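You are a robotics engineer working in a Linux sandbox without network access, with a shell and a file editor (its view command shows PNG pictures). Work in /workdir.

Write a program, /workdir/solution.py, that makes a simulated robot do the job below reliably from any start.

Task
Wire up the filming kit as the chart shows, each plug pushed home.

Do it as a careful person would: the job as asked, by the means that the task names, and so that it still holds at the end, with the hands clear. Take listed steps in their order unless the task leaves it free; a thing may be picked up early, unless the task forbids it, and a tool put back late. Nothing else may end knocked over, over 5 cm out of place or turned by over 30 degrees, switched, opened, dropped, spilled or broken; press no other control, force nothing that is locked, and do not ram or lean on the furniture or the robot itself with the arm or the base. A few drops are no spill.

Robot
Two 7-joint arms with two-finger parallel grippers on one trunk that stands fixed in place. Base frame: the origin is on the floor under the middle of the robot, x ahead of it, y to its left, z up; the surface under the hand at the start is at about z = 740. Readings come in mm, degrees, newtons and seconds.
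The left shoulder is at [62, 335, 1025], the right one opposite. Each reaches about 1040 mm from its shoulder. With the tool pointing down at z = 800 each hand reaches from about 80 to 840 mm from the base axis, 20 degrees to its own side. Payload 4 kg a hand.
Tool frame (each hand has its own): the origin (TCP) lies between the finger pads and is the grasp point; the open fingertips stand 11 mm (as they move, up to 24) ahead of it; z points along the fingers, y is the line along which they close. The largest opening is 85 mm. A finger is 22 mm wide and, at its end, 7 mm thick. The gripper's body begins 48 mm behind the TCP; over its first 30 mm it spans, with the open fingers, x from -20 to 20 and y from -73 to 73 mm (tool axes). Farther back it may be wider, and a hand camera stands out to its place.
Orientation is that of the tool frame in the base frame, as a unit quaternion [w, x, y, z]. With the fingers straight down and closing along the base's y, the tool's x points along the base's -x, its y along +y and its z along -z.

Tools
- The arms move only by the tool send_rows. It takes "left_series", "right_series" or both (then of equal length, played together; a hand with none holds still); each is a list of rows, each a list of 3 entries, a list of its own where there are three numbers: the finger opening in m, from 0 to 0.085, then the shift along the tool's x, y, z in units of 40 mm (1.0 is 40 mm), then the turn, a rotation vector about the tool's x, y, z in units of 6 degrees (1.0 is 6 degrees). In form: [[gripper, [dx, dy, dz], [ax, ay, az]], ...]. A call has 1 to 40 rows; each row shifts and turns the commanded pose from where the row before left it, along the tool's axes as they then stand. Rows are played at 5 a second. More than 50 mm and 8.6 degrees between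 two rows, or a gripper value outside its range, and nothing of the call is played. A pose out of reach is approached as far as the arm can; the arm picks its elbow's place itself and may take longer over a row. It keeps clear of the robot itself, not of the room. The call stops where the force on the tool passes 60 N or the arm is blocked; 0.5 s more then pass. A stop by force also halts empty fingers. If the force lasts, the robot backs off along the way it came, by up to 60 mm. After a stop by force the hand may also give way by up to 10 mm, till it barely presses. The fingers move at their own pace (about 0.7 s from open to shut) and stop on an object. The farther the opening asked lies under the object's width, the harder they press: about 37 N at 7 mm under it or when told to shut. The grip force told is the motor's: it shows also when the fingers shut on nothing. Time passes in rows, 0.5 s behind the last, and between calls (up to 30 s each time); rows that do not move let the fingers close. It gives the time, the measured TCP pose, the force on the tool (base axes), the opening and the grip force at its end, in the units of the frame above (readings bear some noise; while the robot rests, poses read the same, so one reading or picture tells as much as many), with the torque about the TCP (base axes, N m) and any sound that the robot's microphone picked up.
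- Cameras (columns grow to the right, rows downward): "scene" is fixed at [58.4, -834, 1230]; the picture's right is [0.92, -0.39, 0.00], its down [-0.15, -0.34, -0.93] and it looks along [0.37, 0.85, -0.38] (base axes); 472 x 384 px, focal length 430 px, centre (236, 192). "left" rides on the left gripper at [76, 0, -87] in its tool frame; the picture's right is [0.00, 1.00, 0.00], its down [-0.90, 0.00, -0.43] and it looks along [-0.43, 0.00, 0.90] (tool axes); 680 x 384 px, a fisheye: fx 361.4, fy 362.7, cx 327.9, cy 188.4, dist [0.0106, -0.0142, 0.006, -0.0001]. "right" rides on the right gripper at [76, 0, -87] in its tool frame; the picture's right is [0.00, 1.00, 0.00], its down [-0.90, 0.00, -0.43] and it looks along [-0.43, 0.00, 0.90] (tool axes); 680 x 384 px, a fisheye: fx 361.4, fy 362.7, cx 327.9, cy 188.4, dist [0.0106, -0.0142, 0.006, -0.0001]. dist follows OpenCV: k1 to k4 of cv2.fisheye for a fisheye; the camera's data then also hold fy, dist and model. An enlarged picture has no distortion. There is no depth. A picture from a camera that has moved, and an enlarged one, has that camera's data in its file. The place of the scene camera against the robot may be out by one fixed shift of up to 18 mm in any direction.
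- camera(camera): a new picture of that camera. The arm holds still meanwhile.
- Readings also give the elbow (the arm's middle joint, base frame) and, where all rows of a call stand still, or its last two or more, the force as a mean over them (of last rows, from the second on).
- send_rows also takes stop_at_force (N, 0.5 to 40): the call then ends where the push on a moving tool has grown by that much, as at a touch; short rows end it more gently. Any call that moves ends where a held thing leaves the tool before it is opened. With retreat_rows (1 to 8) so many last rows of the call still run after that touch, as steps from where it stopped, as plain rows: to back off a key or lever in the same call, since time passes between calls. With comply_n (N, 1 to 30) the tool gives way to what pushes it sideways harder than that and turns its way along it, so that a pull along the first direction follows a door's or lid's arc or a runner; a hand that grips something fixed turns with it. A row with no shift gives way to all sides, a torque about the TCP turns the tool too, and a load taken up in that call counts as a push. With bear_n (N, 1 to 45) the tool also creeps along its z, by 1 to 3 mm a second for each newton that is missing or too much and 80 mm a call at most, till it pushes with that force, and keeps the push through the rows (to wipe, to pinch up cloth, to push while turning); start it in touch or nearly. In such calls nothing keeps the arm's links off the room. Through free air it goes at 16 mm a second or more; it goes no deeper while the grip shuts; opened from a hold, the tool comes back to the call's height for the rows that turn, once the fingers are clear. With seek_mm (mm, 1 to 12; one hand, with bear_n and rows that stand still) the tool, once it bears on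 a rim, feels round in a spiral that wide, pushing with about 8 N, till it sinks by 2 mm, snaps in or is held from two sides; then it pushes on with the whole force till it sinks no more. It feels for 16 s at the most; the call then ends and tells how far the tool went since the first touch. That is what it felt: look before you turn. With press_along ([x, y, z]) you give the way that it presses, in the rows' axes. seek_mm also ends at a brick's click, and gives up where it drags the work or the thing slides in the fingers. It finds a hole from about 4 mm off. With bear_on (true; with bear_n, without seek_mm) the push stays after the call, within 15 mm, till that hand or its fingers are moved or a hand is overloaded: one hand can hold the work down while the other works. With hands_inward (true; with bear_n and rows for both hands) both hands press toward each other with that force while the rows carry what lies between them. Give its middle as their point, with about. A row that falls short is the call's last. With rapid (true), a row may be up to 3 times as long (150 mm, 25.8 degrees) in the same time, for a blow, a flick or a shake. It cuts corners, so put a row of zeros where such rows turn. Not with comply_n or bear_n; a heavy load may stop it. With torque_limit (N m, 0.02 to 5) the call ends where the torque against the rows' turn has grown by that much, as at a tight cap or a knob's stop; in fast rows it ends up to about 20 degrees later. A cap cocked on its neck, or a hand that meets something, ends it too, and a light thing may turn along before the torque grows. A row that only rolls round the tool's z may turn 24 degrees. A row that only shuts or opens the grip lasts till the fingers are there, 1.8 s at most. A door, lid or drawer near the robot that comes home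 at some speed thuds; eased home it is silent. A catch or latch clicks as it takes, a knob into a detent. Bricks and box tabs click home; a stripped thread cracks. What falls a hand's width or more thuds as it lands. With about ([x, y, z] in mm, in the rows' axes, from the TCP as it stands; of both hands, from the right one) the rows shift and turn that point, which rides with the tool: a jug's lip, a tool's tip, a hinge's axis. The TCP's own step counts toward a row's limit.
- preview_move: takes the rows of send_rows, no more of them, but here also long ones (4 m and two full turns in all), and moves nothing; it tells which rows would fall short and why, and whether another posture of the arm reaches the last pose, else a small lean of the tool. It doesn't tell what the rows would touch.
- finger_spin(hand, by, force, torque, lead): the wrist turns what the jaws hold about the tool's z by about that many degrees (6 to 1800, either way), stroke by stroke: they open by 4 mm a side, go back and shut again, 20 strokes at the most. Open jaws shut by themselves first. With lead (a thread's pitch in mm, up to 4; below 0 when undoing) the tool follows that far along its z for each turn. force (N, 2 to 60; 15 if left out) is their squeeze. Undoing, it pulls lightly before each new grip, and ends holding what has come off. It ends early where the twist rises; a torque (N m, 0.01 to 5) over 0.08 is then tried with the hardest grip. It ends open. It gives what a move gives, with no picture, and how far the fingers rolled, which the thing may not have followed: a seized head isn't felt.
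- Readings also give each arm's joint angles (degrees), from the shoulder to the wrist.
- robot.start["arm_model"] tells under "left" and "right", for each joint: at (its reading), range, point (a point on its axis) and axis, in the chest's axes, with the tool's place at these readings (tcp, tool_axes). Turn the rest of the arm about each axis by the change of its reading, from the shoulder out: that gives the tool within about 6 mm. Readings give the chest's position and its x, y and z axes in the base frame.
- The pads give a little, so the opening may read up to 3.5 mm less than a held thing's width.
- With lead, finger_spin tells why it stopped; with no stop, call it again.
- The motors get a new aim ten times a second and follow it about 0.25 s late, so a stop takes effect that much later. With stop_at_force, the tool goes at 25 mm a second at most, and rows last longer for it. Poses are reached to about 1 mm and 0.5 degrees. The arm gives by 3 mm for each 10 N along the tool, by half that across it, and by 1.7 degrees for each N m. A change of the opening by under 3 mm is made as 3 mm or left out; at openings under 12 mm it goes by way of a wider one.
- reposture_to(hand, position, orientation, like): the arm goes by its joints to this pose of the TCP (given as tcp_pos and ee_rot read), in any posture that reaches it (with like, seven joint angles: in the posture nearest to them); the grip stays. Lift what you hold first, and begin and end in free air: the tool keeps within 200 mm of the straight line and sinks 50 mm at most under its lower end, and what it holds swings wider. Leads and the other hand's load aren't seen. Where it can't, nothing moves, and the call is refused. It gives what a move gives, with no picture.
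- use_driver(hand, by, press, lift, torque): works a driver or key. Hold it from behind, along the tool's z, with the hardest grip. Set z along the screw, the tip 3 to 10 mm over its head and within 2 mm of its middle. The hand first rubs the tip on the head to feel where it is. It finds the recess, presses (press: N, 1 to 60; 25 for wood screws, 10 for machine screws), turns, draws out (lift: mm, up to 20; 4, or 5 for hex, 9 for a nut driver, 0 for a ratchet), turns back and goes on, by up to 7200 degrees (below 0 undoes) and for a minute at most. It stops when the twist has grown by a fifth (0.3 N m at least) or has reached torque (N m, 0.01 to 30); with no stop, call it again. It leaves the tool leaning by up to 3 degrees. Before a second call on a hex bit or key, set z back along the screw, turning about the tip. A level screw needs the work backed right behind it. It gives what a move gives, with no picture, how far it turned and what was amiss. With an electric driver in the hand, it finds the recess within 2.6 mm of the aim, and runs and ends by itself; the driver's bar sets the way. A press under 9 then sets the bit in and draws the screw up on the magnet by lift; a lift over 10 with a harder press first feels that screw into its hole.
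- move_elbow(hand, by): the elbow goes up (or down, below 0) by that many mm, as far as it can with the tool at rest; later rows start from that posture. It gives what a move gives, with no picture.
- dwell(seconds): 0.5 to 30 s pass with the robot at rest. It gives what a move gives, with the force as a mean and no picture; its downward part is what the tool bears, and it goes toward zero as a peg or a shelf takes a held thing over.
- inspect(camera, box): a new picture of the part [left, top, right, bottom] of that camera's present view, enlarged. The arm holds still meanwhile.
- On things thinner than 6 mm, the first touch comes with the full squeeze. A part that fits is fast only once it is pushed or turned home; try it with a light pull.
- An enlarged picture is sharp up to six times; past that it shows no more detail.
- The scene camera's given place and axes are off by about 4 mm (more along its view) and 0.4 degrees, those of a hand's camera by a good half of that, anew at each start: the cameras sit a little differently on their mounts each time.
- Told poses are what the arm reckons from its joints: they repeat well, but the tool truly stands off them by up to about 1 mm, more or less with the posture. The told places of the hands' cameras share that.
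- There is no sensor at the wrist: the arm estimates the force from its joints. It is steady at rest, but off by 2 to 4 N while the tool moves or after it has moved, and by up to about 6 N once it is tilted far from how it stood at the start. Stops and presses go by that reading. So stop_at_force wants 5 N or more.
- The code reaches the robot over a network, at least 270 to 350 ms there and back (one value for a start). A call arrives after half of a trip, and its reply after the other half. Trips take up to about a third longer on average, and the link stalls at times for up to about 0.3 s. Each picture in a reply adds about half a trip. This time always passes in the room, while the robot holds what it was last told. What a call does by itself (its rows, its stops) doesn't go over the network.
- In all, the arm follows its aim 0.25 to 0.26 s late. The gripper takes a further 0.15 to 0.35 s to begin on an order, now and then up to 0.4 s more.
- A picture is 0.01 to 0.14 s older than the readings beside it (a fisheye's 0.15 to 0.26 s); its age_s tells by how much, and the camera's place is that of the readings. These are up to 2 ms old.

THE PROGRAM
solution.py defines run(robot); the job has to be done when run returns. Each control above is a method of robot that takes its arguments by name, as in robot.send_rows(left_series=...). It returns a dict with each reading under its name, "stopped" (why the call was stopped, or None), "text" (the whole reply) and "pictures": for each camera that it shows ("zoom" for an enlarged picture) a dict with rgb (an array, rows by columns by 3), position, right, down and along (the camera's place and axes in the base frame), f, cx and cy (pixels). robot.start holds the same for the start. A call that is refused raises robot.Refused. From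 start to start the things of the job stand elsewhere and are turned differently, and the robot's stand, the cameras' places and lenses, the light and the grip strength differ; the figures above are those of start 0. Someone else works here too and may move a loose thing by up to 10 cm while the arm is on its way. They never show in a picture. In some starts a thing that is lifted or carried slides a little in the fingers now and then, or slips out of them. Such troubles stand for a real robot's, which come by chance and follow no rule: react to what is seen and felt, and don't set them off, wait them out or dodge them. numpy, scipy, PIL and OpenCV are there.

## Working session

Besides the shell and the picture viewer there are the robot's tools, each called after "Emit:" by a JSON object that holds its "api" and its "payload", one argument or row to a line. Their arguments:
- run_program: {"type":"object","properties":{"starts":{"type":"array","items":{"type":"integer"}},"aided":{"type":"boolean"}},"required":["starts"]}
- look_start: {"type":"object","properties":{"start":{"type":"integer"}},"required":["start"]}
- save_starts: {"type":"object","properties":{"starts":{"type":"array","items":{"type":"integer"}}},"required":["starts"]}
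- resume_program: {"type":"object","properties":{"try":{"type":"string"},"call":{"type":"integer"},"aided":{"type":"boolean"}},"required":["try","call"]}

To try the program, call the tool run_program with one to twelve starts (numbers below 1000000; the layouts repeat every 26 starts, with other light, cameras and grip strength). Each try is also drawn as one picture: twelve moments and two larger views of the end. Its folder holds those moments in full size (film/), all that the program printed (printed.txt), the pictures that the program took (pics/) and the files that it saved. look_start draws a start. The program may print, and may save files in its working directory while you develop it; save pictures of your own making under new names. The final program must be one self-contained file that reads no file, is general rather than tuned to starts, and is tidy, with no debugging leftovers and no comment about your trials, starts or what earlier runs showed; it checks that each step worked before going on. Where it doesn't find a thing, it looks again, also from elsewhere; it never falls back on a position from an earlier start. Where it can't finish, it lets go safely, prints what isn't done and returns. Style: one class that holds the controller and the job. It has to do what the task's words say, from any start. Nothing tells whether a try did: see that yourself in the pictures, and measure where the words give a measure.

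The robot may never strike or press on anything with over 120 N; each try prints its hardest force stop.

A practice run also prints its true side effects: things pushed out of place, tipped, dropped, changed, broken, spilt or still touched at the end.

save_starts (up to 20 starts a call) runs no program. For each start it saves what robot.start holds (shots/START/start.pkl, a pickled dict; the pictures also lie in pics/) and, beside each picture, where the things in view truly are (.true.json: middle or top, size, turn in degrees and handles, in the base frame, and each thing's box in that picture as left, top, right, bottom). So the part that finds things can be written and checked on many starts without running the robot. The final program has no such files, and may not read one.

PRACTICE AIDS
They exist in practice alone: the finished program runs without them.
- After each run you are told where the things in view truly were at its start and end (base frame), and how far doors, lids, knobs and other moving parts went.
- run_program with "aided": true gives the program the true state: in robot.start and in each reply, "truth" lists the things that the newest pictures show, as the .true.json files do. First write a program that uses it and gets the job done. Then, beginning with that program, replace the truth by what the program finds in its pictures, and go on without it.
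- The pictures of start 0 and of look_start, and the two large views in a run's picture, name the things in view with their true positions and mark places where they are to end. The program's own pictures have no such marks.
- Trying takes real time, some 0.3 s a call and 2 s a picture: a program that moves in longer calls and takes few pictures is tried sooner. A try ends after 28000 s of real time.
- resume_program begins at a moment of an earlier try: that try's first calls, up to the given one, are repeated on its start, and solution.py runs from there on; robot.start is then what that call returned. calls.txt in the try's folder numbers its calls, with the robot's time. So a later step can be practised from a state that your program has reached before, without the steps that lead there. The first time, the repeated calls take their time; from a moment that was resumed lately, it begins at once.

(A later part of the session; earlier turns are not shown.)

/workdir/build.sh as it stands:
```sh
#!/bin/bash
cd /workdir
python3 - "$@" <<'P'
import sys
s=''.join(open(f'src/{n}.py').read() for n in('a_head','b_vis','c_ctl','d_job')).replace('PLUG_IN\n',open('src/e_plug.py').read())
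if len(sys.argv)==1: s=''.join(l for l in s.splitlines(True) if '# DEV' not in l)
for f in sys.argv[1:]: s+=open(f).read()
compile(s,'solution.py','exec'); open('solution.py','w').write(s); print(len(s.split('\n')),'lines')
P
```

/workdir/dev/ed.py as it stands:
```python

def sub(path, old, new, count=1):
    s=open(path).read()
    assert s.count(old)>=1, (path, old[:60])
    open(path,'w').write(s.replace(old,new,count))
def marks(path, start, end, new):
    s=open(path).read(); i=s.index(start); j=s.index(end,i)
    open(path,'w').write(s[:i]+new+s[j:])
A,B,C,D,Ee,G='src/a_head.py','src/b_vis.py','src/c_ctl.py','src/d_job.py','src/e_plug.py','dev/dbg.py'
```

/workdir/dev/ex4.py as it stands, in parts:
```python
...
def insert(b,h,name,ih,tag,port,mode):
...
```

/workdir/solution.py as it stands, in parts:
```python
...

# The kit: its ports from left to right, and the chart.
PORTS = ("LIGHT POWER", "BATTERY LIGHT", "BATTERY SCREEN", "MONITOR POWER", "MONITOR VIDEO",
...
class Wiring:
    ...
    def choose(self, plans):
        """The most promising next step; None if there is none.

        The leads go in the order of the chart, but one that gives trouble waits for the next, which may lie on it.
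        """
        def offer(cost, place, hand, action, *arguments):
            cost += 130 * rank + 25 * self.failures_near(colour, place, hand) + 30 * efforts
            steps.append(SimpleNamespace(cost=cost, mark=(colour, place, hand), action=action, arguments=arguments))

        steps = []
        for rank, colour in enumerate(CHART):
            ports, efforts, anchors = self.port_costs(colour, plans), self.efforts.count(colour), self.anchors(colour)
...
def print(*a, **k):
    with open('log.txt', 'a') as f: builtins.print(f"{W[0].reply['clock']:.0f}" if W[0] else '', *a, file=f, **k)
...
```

View /workdir/v/a.png

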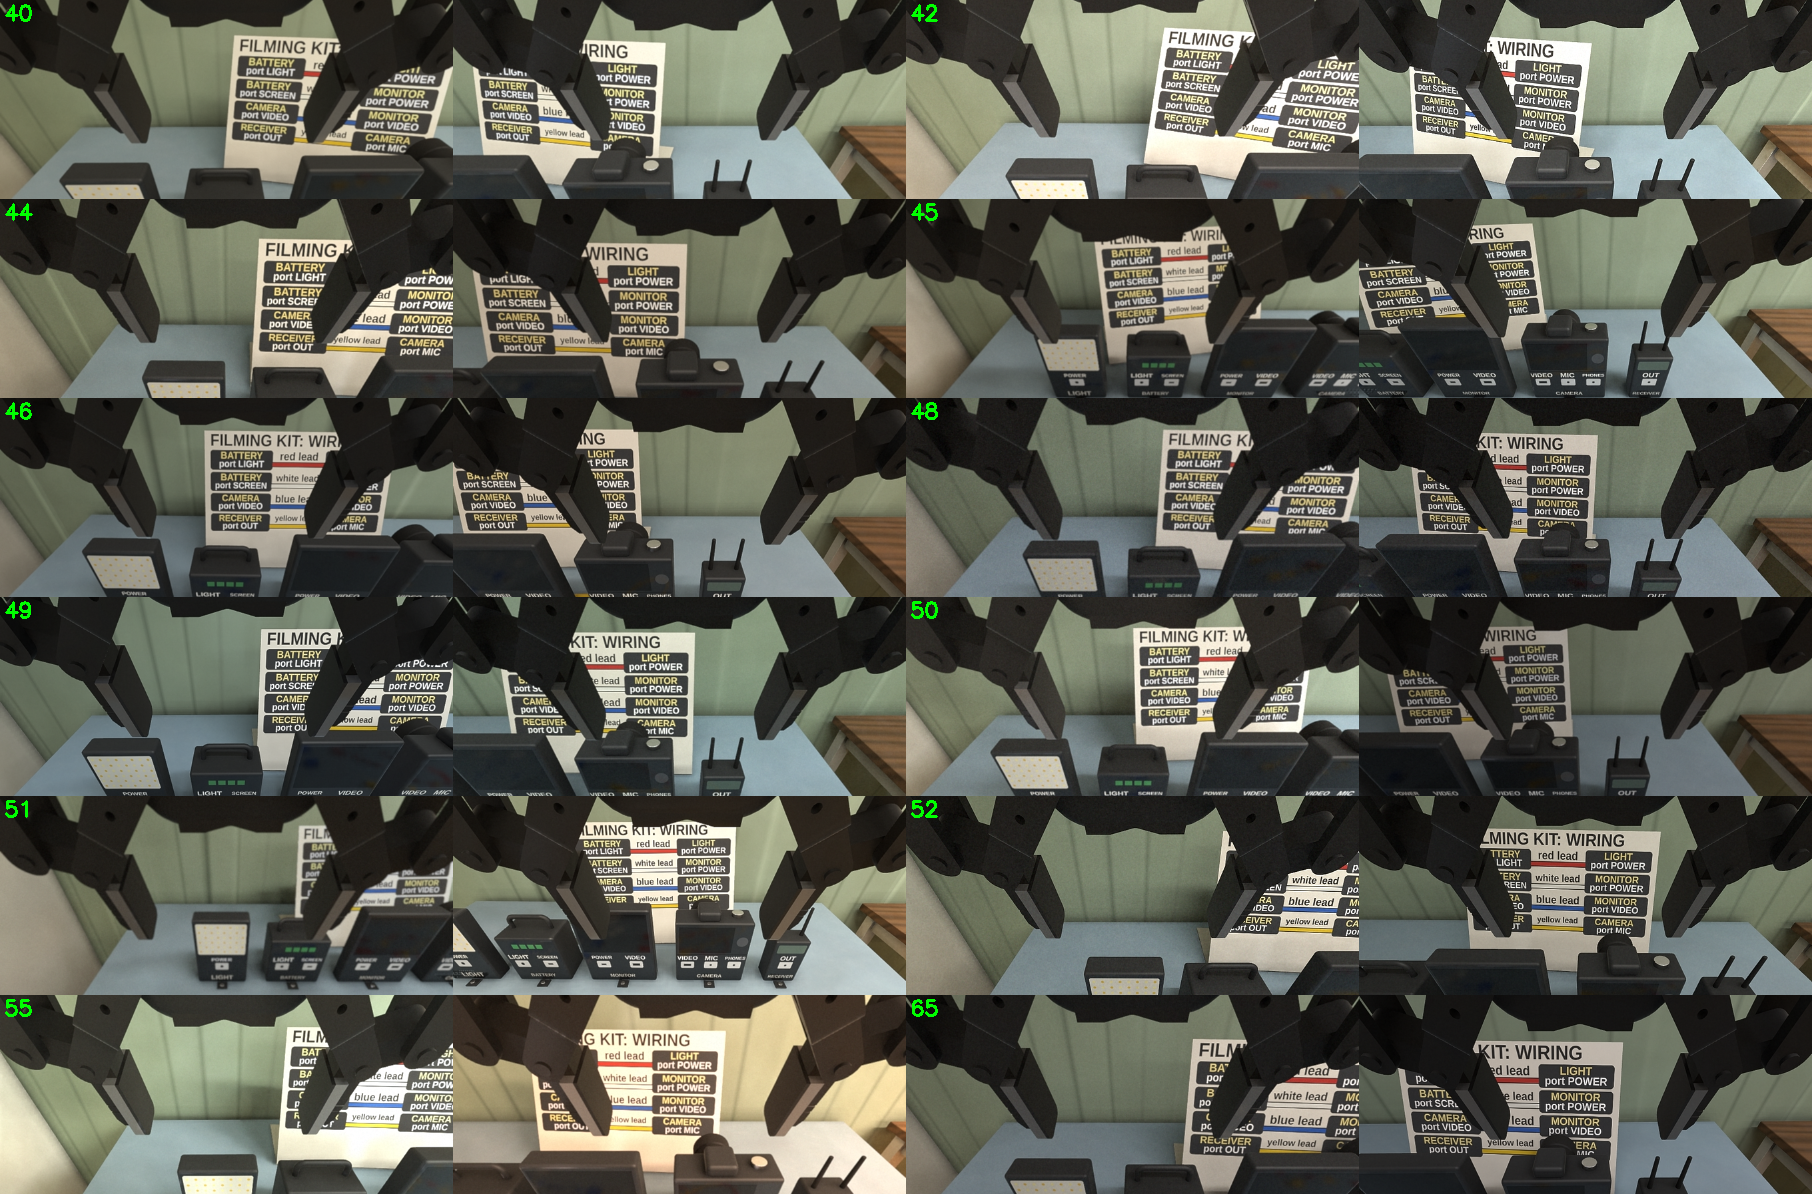

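View /workdir/v/b.png

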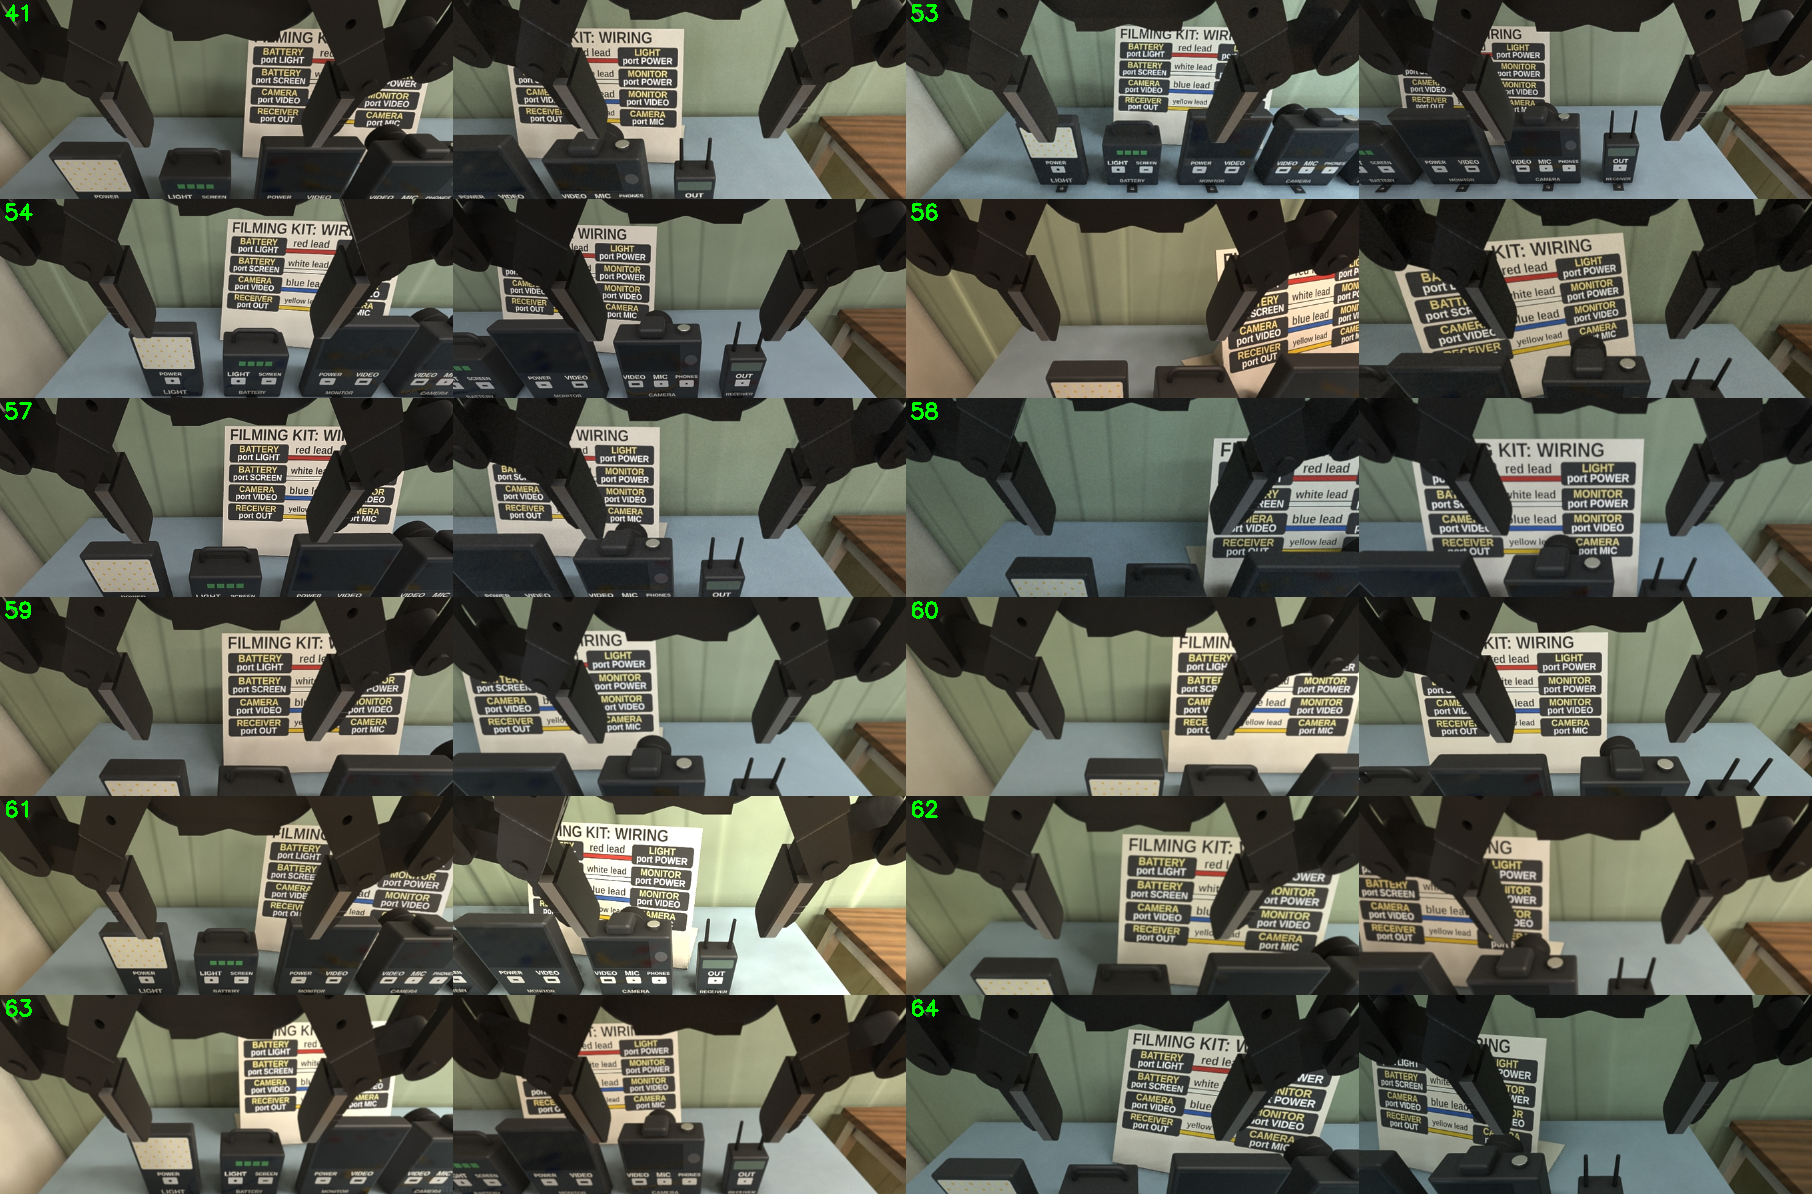

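```bash
cd /workdir && python3 - <<'P'
import sys; sys.path.insert(0,'dev')
from ed import *
sub(D,"The leads go in the order of the chart, but one that gives trouble waits for the next, which may lie on it.","The leads go one after another, but one that gives trouble waits for the next, which may lie on it.")
sub(A,"# The kit: its ports from left to right, and the chart.","# The kit: its ports from left to right, and the chart, which leaves the order of the leads free.")
P
./build.sh && python3 - <<'P'
import ast,collections
s=open('solution.py').read(); t=ast.parse(s); names=collections.Counter()
for n in ast.walk(t):
    if isinstance(n,ast.Name) and isinstance(n.ctx,ast.Load): names[n.id]+=1
    if isinstance(n,ast.Attribute) and isinstance(n.ctx,ast.Load): names[n.attr]+=1
for n in ast.walk(t):
    if isinstance(n,ast.FunctionDef) and not names[n.name] and n.name!='__init__': print('unused func',n.name)
    if isinstance(n,ast.Name) and isinstance(n.ctx,ast.Store) and not names[n.id] and n.id!='_': print('unused',n.id)
print('cols',max(map(len,s.split('\n'))),'classes',sum(isinstance(n,ast.ClassDef) for n in ast.walk(t)))
P
grep -n -i -E "DEV\b|open\(|pickle|truth|imwrite|start [0-9]|trial|debug" solution.py; md5sum solution.py; cp solution.py final_036.py; rm -rf src_036; cp -r src src_036; python3 -c "print([(s,s%26) for s in (43,47,1000,2001,3002,4003,5004,6005,7006,8007,9008,10009)])"
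```

```text
1431 lines
cols 120 classes 1
e65da0a741164cf51e2b852bfbddcc46  solution.py
[(43, 17), (47, 21), (1000, 12), (2001, 25), (3002, 12), (4003, 25), (5004, 12), (6005, 25), (7006, 12), (8007, 25), (9008, 12), (10009, 25)]
```

Emit:
{"api": "run_program", "payload": {
  "starts": [43,47,1000,2001,3002,4003,5004,6005,7006,8007,9008,10009]
}}

```text
start 43: the program ran to its end; ended at 1292 s after 572 calls; force stops 0; side effects: none; picture: runs/036_start43/film.png
truly, at the start (base frame, mm): red lead middle [343.0, -66.0, 743.0]; red plug middle [320.0, 71.0, 746.0], turned -3.0 degrees; red plug middle [380.0, 68.0, 746.0], turned -3.0 degrees; white lead middle [333.0, 276.0, 743.0]; white plug middle [307.0, 141.0, 744.0], turned -178.0 degrees; white plug middle [367.0, 143.0, 744.0], turned -178.0 degrees; blue lead middle [497.0, 332.0, 743.0]; blue plug middle [474.0, 201.0, 746.0], turned 175.0 degrees; blue plug middle [534.0, 195.0, 746.0], turned 175.0 degrees; yellow lead middle [483.0, -109.0, 743.0]; yellow plug middle [451.0, 27.0, 746.0], turned 1.0 degrees; yellow plug middle [511.0, 28.0, 746.0], turned 1.0 degrees
truly, at the end (base frame, mm): red lead middle [409.0, 386.0, 774.0]; red plug middle [535.0, 315.0, 790.0], turned -90.0 degrees; red plug middle [535.0, 445.0, 790.0], turned 90.0 degrees; white lead middle [404.0, 201.0, 765.0]; white plug middle [533.0, 140.0, 790.0], turned -90.0 degrees; white plug middle [533.0, 255.0, 789.0], turned -90.0 degrees; blue lead middle [415.0, 22.0, 764.0]; blue plug middle [534.0, 70.0, 790.0], turned -90.0 degrees; blue plug middle [534.0, -41.0, 790.0], turned -89.0 degrees; yellow lead middle [411.0, -161.0, 768.0]; yellow plug middle [537.0, -250.0, 790.0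], turned -90.0 degrees; yellow plug middle [537.0, -90.0, 790.0], turned 90.0 degrees
All eight plugs are home.

start 47: the program ran to its end; ended at 1236 s after 531 calls; force stops 0; side effects: none; picture: runs/036_start47/film.png
truly, at the start (base frame, mm): red lead middle [392.0, -241.0, 743.0]; red plug middle [296.0, -141.0, 746.0], turned 32.0 degrees; red plug middle [347.0, -110.0, 746.0], turned 32.0 degrees; white lead middle [411.0, 172.0, 744.0]; white plug middle [319.0, 84.0, 744.0], turned 156.0 degrees; white plug middle [362.0, 35.0, 744.0], turned 148.0 degrees; blue lead middle [458.0, 244.0, 743.0]; blue plug middle [379.0, 131.0, 746.0], turned 157.0 degrees; blue plug middle [435.0, 108.0, 746.0], turned 155.0 degrees; yellow lead middle [496.0, -243.0, 743.0]; yellow plug middle [421.0, -135.0, 746.0], turned 33.0 degrees; yellow plug middle [471.0, -102.0, 746.0], turned 33.0 degrees
truly, at the end (base frame, mm): red lead middle [409.0, 335.0, 775.0]; red plug middle [535.0, 265.0, 790.0], turned -90.0 degrees; red plug middle [535.0, 395.0, 790.0], turned 90.0 degrees; white lead middle [404.0, 151.0, 765.0]; white plug middle [533.0, 90.0, 790.0], turned -90.0 degrees; white plug middle [533.0, 205.0, 790.0], turned -90.0 degrees; blue lead middle [415.0, -39.0, 764.0]; blue plug middle [534.0, 20.0, 790.0], turned -90.0 degrees; blue plug middle [534.0, -90.0, 790.0], turned -90.0 degrees; yellow lead middle [411.0, -218.0, 779.0]; yellow plug middle [537.0, -300.0, 790.0], turned -90.0 degrees; yellow plug middle [537.0, -140.0, 790.0], turned 90.0 degrees
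All eight plugs are home.

start 1000: the program ran to its end; ended at 1308 s after 564 calls; force stops 0; side effects: none; picture: runs/036_start1000/film.png
truly, at the start (base frame, mm): red lead middle [248.0, -143.0, 743.0]; red plug middle [243.0, -5.0, 746.0], turned -10.0 degrees; red plug middle [302.0, -16.0, 746.0], turned -10.0 degrees; white lead middle [234.0, 350.0, 743.0]; white plug middle [247.0, 210.0, 744.0], turned -163.0 degrees; white plug middle [294.0, 234.0, 744.0], turned -168.0 degrees; blue lead middle [337.0, 295.0, 744.0]; blue plug middle [390.0, 169.0, 746.0], turned -146.0 degrees; blue plug middle [439.0, 202.0, 746.0], turned -144.0 degrees; yellow lead middle [454.0, -248.0, 743.0]; yellow plug middle [396.0, -134.0, 746.0], turned 32.0 degrees; yellow plug middle [447.0, -103.0, 746.0], turned 32.0 degrees; wiring chart middle [748.0, 58.0, 873.0], turned -106.0 degrees
truly, at the end (base frame, mm): red lead middle [356.0, 381.0, 763.0]; red plug middle [485.0, 445.0, 790.0], turned -90.0 degrees; red plug middle [485.0, 315.0, 790.0], turned -90.0 degrees; white lead middle [354.0, 203.0, 765.0]; white plug middle [483.0, 140.0, 790.0], turned -90.0 degrees; white plug middle [483.0, 255.0, 790.0], turned -91.0 degrees; blue lead middle [371.0, 0.0, 779.0]; blue plug middle [484.0, -40.0, 789.0], turned 90.0 degrees; blue plug middle [485.0, 70.0, 790.0], turned -90.0 degrees; yellow lead middle [363.0, -176.0, 777.0]; yellow plug middle [487.0, -250.0, 790.0], turned -90.0 degrees; yellow plug middle [487.0, -90.0, 790.0], turned 90.0 degrees
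All eight plugs are home.

start 2001: the program ran to its end; ended at 1340 s after 549 calls; force stops 0; side effects: none; picture: runs/036_start2001/film.png
truly, at the start (base frame, mm): red lead middle [507.0, -265.0, 747.0]; red plug middle [471.0, -134.0, 746.0], turned 4.0 degrees; red plug middle [532.0, -130.0, 746.0], turned 4.0 degrees; white lead middle [484.0, 96.0, 743.0]; white plug middle [390.0, -4.0, 744.0], turned 153.0 degrees; white plug middle [443.0, -33.0, 744.0], turned 150.0 degrees; blue lead middle [510.0, 146.0, 745.0]; blue plug middle [508.0, 5.0, 746.0], turned -165.0 degrees; blue plug middle [569.0, 23.0, 746.0], turned -170.0 degrees; yellow lead middle [449.0, -333.0, 743.0]; yellow plug middle [500.0, -202.0, 746.0], turned -33.0 degrees; yellow plug middle [550.0, -235.0, 746.0], turned -33.0 degrees
truly, at the end (base frame, mm): red lead middle [522.0, 182.0, 781.0]; red plug middle [635.0, 245.0, 791.0], turned 89.0 degrees; red plug middle [635.0, 115.0, 790.0], turned -90.0 degrees; white lead middle [504.0, -7.0, 764.0]; white plug middle [633.0, -60.0, 789.0], turned -90.0 degrees; white plug middle [633.0, 55.0, 790.0], turned -90.0 degrees; blue lead middle [504.0, -183.0, 773.0]; blue plug middle [634.0, -240.0, 790.0], turned -90.0 degrees; blue plug middle [634.0, -130.0, 790.0], turned 90.0 degrees; yellow lead middle [509.0, -362.0, 775.0]; yellow plug middle [637.0, -450.0, 790.0], turned -90.0 degrees; yellow plug middle [637.0, -290.0, 790.0], turned 90.0 degrees
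Setback: the plug has slid too far in the fingers.
Setback: it has to be tried anew.
Setback: the carry ended early (stopped in row 9 (left hand): the held thing left the tool; the commanded pose is now the measured one).
Setback: it has to be tried anew.
All eight plugs are home.

start 3002: the program ran to its end; ended at 1234 s after 525 calls; force stops 0; side effects: none; picture: runs/036_start3002/film.png
truly, at the start (base frame, mm): red lead middle [248.0, -143.0, 743.0]; red plug middle [243.0, -5.0, 746.0], turned -10.0 degrees; red plug middle [302.0, -16.0, 746.0], turned -10.0 degrees; white lead middle [234.0, 350.0, 743.0]; white plug middle [247.0, 210.0, 744.0], turned -163.0 degrees; white plug middle [294.0, 234.0, 744.0], turned -168.0 degrees; blue lead middle [337.0, 295.0, 744.0]; blue plug middle [390.0, 169.0, 746.0], turned -146.0 degrees; blue plug middle [439.0, 202.0, 746.0], turned -144.0 degrees; yellow lead middle [454.0, -248.0, 743.0]; yellow plug middle [396.0, -134.0, 746.0], turned 32.0 degrees; yellow plug middle [447.0, -103.0, 746.0], turned 32.0 degrees
truly, at the end (base frame, mm): red lead middle [355.0, 385.0, 764.0]; red plug middle [485.0, 445.0, 790.0], turned -90.0 degrees; red plug middle [485.0, 315.0, 790.0], turned -90.0 degrees; white lead middle [354.0, 203.0, 766.0]; white plug middle [483.0, 140.0, 791.0], turned -90.0 degrees; white plug middle [483.0, 255.0, 790.0], turned -90.0 degrees; blue lead middle [364.0, 16.0, 764.0]; blue plug middle [484.0, 70.0, 790.0], turned -90.0 degrees; blue plug middle [484.0, -40.0, 790.0], turned -90.0 degrees; yellow lead middle [363.0, -176.0, 776.0]; yellow plug middle [487.0, -250.0, 790.0], turned -90.0 degrees; yellow plug middle [487.0, -90.0, 790.0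], turned 90.0 degrees
All eight plugs are home.

start 4003: the program ran to its end; ended at 1243 s after 549 calls; force stops 0; side effects: none; picture: runs/036_start4003/film.png
truly, at the start (base frame, mm): red lead middle [507.0, -265.0, 747.0]; red plug middle [471.0, -134.0, 746.0], turned 4.0 degrees; red plug middle [532.0, -130.0, 746.0], turned 4.0 degrees; white lead middle [484.0, 96.0, 743.0]; white plug middle [390.0, -4.0, 744.0], turned 153.0 degrees; white plug middle [443.0, -33.0, 744.0], turned 150.0 degrees; blue lead middle [510.0, 146.0, 745.0]; blue plug middle [508.0, 5.0, 746.0], turned -165.0 degrees; blue plug middle [569.0, 23.0, 746.0], turned -170.0 degrees; yellow lead middle [450.0, -333.0, 743.0]; yellow plug middle [500.0, -202.0, 746.0], turned -33.0 degrees; yellow plug middle [550.0, -235.0, 746.0], turned -33.0 degrees
truly, at the end (base frame, mm): red lead middle [523.0, 174.0, 781.0]; red plug middle [635.0, 245.0, 790.0], turned 90.0 degrees; red plug middle [635.0, 115.0, 790.0], turned -90.0 degrees; white lead middle [505.0, -2.0, 764.0]; white plug middle [633.0, -60.0, 790.0], turned -90.0 degrees; white plug middle [633.0, 55.0, 790.0], turned -90.0 degrees; blue lead middle [506.0, -184.0, 762.0]; blue plug middle [634.0, -240.0, 790.0], turned -90.0 degrees; blue plug middle [634.0, -130.0, 790.0], turned -90.0 degrees; yellow lead middle [507.0, -373.0, 765.0]; yellow plug middle [637.0, -290.0, 790.0], turned -90.0 degrees; yellow plug middle [637.0, -450.0, 790.0], turned -90.0 degrees
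All eight plugs are home.

start 5004: the program ran to its end; ended at 1484 s after 647 calls; force stops 0; side effects: none; picture: runs/036_start5004/film.png
truly, at the start (base frame, mm): red lead middle [248.0, -143.0, 743.0]; red plug middle [243.0, -5.0, 746.0], turned -10.0 degrees; red plug middle [302.0, -16.0, 746.0], turned -10.0 degrees; white lead middle [234.0, 350.0, 743.0]; white plug middle [247.0, 210.0, 744.0], turned -163.0 degrees; white plug middle [294.0, 234.0, 744.0], turned -168.0 degrees; blue lead middle [337.0, 295.0, 744.0]; blue plug middle [390.0, 169.0, 746.0], turned -146.0 degrees; blue plug middle [439.0, 202.0, 746.0], turned -144.0 degrees; yellow lead middle [454.0, -248.0, 743.0]; yellow plug middle [396.0, -134.0, 746.0], turned 32.0 degrees; yellow plug middle [447.0, -103.0, 746.0], turned 32.0 degrees; wiring chart middle [748.0, 58.0, 873.0], turned -106.0 degrees
truly, at the end (base frame, mm): red lead middle [357.0, 366.0, 767.0]; red plug middle [485.0, 445.0, 790.0], turned -89.0 degrees; red plug middle [485.0, 315.0, 790.0], turned -90.0 degrees; white lead middle [354.0, 202.0, 765.0]; white plug middle [483.0, 140.0, 791.0], turned -91.0 degrees; white plug middle [483.0, 255.0, 790.0], turned -90.0 degrees; blue lead middle [365.0, 22.0, 764.0]; blue plug middle [485.0, 70.0, 790.0], turned -90.0 degrees; blue plug middle [484.0, -40.0, 790.0], turned -90.0 degrees; yellow lead middle [363.0, -173.0, 772.0]; yellow plug middle [487.0, -250.0, 790.0], turned -91.0 degrees; yellow plug middle [487.0, -90.0, 790.0], turned 89.0 degrees
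All eight plugs are home.

start 6005: the program ran to its end; ended at 1149 s after 497 calls; force stops 0; side effects: none; picture: runs/036_start6005/film.png
truly, at the start (base frame, mm): red lead middle [507.0, -265.0, 747.0]; red plug middle [471.0, -134.0, 746.0], turned 4.0 degrees; red plug middle [532.0, -130.0, 746.0], turned 4.0 degrees; white lead middle [484.0, 96.0, 743.0]; white plug middle [390.0, -4.0, 744.0], turned 153.0 degrees; white plug middle [443.0, -33.0, 744.0], turned 150.0 degrees; blue lead middle [510.0, 146.0, 745.0]; blue plug middle [508.0, 5.0, 746.0], turned -165.0 degrees; blue plug middle [569.0, 23.0, 746.0], turned -170.0 degrees; yellow lead middle [449.0, -333.0, 743.0]; yellow plug middle [500.0, -202.0, 746.0], turned -33.0 degrees; yellow plug middle [550.0, -235.0, 746.0], turned -33.0 degrees
truly, at the end (base frame, mm): red lead middle [521.0, 183.0, 770.0]; red plug middle [635.0, 115.0, 790.0], turned -90.0 degrees; red plug middle [635.0, 245.0, 790.0], turned -90.0 degrees; white lead middle [504.0, -7.0, 765.0]; white plug middle [633.0, -60.0, 790.0], turned -90.0 degrees; white plug middle [633.0, 55.0, 791.0], turned -90.0 degrees; blue lead middle [504.0, -191.0, 764.0]; blue plug middle [634.0, -240.0, 790.0], turned -90.0 degrees; blue plug middle [634.0, -131.0, 790.0], turned -90.0 degrees; yellow lead middle [507.0, -373.0, 765.0]; yellow plug middle [637.0, -290.0, 790.0], turned -90.0 degrees; yellow plug middle [637.0, -450.0, 790.0], turned -90.0 degrees
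All eight plugs are home.

start 7006: the program ran to its end; ended at 1365 s after 572 calls; force stops 0; side effects: none; picture: runs/036_start7006/film.png
truly, at the start (base frame, mm): red lead middle [248.0, -143.0, 743.0]; red plug middle [243.0, -5.0, 746.0], turned -10.0 degrees; red plug middle [302.0, -16.0, 746.0], turned -10.0 degrees; white lead middle [234.0, 350.0, 743.0]; white plug middle [247.0, 210.0, 744.0], turned -163.0 degrees; white plug middle [294.0, 234.0, 744.0], turned -168.0 degrees; blue lead middle [337.0, 295.0, 744.0]; blue plug middle [390.0, 169.0, 746.0], turned -146.0 degrees; blue plug middle [439.0, 202.0, 746.0], turned -144.0 degrees; yellow lead middle [454.0, -248.0, 743.0]; yellow plug middle [396.0, -134.0, 746.0], turned 32.0 degrees; yellow plug middle [447.0, -103.0, 746.0], turned 32.0 degrees
truly, at the end (base frame, mm): red lead middle [356.0, 370.0, 773.0]; red plug middle [485.0, 315.0, 790.0], turned 90.0 degrees; red plug middle [485.0, 445.0, 790.0], turned -90.0 degrees; white lead middle [354.0, 202.0, 765.0]; white plug middle [483.0, 140.0, 791.0], turned -90.0 degrees; white plug middle [483.0, 255.0, 790.0], turned -90.0 degrees; blue lead middle [365.0, 14.0, 765.0]; blue plug middle [484.0, 70.0, 790.0], turned -90.0 degrees; blue plug middle [484.0, -40.0, 790.0], turned -90.0 degrees; yellow lead middle [363.0, -176.0, 777.0]; yellow plug middle [487.0, -250.0, 790.0], turned -90.0 degrees; yellow plug middle [487.0, -90.0, 790.0], turned 90.0 degrees
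Setback: nothing stayed in the fingers.
Setback: it has to be tried anew.
All eight plugs are home.

start 8007: the program ran to its end; ended at 1180 s after 504 calls; force stops 0; side effects: none; picture: runs/036_start8007/film.png
truly, at the start (base frame, mm): red lead middle [507.0, -265.0, 747.0]; red plug middle [471.0, -134.0, 746.0], turned 4.0 degrees; red plug middle [532.0, -130.0, 746.0], turned 4.0 degrees; white lead middle [484.0, 96.0, 743.0]; white plug middle [390.0, -4.0, 744.0], turned 153.0 degrees; white plug middle [443.0, -33.0, 744.0], turned 150.0 degrees; blue lead middle [510.0, 146.0, 745.0]; blue plug middle [508.0, 5.0, 746.0], turned -165.0 degrees; blue plug middle [569.0, 23.0, 746.0], turned -170.0 degrees; yellow lead middle [449.0, -333.0, 743.0]; yellow plug middle [500.0, -202.0, 746.0], turned -33.0 degrees; yellow plug middle [550.0, -235.0, 746.0], turned -33.0 degrees
truly, at the end (base frame, mm): red lead middle [521.0, 185.0, 768.0]; red plug middle [635.0, 115.0, 790.0], turned -90.0 degrees; red plug middle [635.0, 245.0, 790.0], turned -90.0 degrees; white lead middle [504.0, -7.0, 764.0]; white plug middle [633.0, -60.0, 790.0], turned -90.0 degrees; white plug middle [633.0, 55.0, 790.0], turned -90.0 degrees; blue lead middle [504.0, -191.0, 765.0]; blue plug middle [634.0, -240.0, 790.0], turned -90.0 degrees; blue plug middle [634.0, -131.0, 790.0], turned -90.0 degrees; yellow lead middle [507.0, -373.0, 765.0]; yellow plug middle [637.0, -290.0, 790.0], turned -90.0 degrees; yellow plug middle [637.0, -450.0, 790.0], turned -90.0 degrees
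All eight plugs are home.

start 9008: the program ran to its end; ended at 1411 s after 610 calls; force stops 0; side effects: none; picture: runs/036_start9008/film.png
truly, at the start (base frame, mm): red lead middle [248.0, -143.0, 743.0]; red plug middle [243.0, -5.0, 746.0], turned -10.0 degrees; red plug middle [302.0, -16.0, 746.0], turned -10.0 degrees; white lead middle [234.0, 350.0, 743.0]; white plug middle [247.0, 210.0, 744.0], turned -163.0 degrees; white plug middle [294.0, 234.0, 744.0], turned -168.0 degrees; blue lead middle [337.0, 295.0, 744.0]; blue plug middle [390.0, 169.0, 746.0], turned -146.0 degrees; blue plug middle [439.0, 202.0, 746.0], turned -144.0 degrees; yellow lead middle [454.0, -248.0, 743.0]; yellow plug middle [396.0, -134.0, 746.0], turned 32.0 degrees; yellow plug middle [447.0, -103.0, 746.0], turned 32.0 degrees
truly, at the end (base frame, mm): red lead middle [357.0, 375.0, 775.0]; red plug middle [485.0, 315.0, 790.0], turned 90.0 degrees; red plug middle [485.0, 444.0, 790.0], turned -89.0 degrees; white lead middle [355.0, 193.0, 776.0]; white plug middle [483.0, 255.0, 790.0], turned -90.0 degrees; white plug middle [483.0, 140.0, 790.0], turned 90.0 degrees; blue lead middle [364.0, 22.0, 764.0]; blue plug middle [485.0, 70.0, 790.0], turned -90.0 degrees; blue plug middle [484.0, -40.0, 789.0], turned -90.0 degrees; yellow lead middle [362.0, -175.0, 776.0]; yellow plug middle [487.0, -250.0, 790.0], turned -90.0 degrees; yellow plug middle [487.0, -90.0, 790.0], turned 90.0 degrees
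Setback: nothing stayed in the fingers.
Setback: it has to be tried anew.
Setback: nothing stayed in the fingers.
Setback: it has to be tried anew.
Setback: nothing stayed in the fingers.
Setback: it has to be tried anew.
All eight plugs are home.

start 10009: the program ran to its end; ended at 1312 s after 535 calls; force stops 0; side effects: none; picture: runs/036_start10009/film.png
truly, at the start (base frame, mm): red lead middle [507.0, -265.0, 747.0]; red plug middle [471.0, -134.0, 746.0], turned 4.0 degrees; red plug middle [532.0, -130.0, 746.0], turned 4.0 degrees; white lead middle [484.0, 96.0, 743.0]; white plug middle [390.0, -4.0, 744.0], turned 153.0 degrees; white plug middle [443.0, -33.0, 744.0], turned 150.0 degrees; blue lead middle [510.0, 146.0, 745.0]; blue plug middle [508.0, 5.0, 746.0], turned -165.0 degrees; blue plug middle [569.0, 23.0, 746.0], turned -170.0 degrees; yellow lead middle [449.0, -333.0, 743.0]; yellow plug middle [500.0, -202.0, 746.0], turned -33.0 degrees; yellow plug middle [550.0, -235.0, 746.0], turned -33.0 degrees
truly, at the end (base frame, mm): red lead middle [522.0, 185.0, 769.0]; red plug middle [635.0, 115.0, 790.0], turned -90.0 degrees; red plug middle [635.0, 245.0, 790.0], turned -90.0 degrees; white lead middle [505.0, -7.0, 775.0]; white plug middle [633.0, 55.0, 790.0], turned -90.0 degrees; white plug middle [633.0, -60.0, 791.0], turned 90.0 degrees; blue lead middle [523.0, -171.0, 779.0]; blue plug middle [634.0, -240.0, 790.0], turned -90.0 degrees; blue plug middle [634.0, -131.0, 790.0], turned 90.0 degrees; yellow lead middle [507.0, -373.0, 765.0]; yellow plug middle [637.0, -290.0, 790.0], turned -90.0 degrees; yellow plug middle [637.0, -450.0, 790.0], turned -90.0 degrees
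All eight plugs are home.
```

View /workdir/runs/036_start2001/film.png

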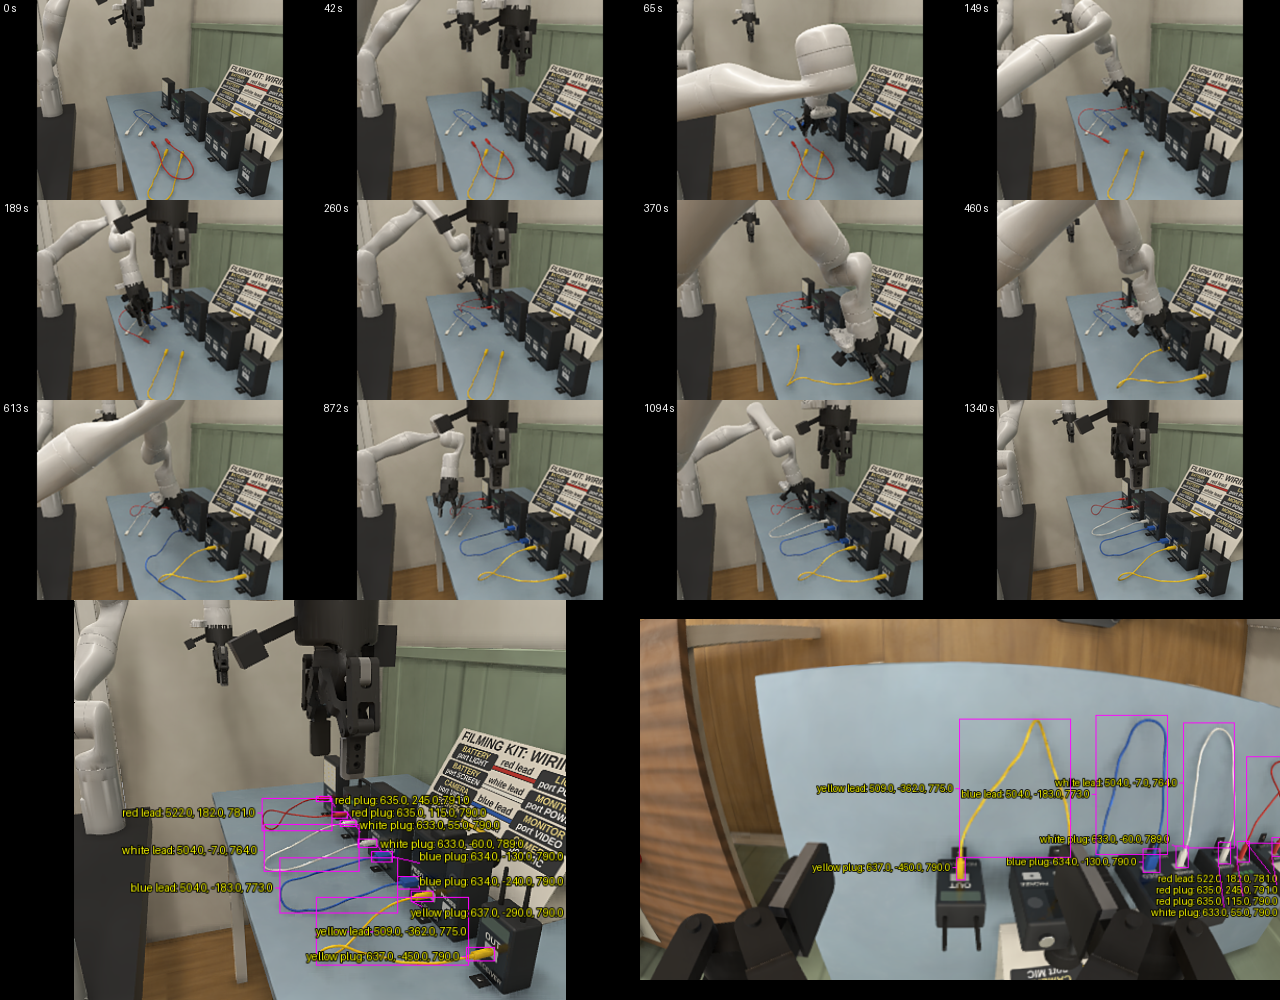

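```bash
cd /workdir; md5sum solution.py; python3 -c "
import random; random.seed(7)
L=[l for l in range(26) if l not in (12,25,17,21)]; random.shuffle(L); L+= [17,21]
S=[26*random.randrange(500,38000)+l for l in L]; print(S[:12],[s%26 for s in S[:12]]); print(S[12:],[s%26 for s in S[12:]])"
```

```text
e65da0a741164cf51e2b852bfbddcc46  solution.py
[393385, 118423, 688919, 97490, 389695, 92367, 961530, 239924, 506460, 727188, 258792, 934302] [5, 19, 23, 16, 7, 15, 24, 22, 6, 20, 14, 18]
[213702, 985790, 538625, 967653, 320947, 188580, 986285, 333125, 647534, 179020, 946313, 119985] [8, 0, 9, 11, 3, 2, 1, 13, 4, 10, 17, 21]
```

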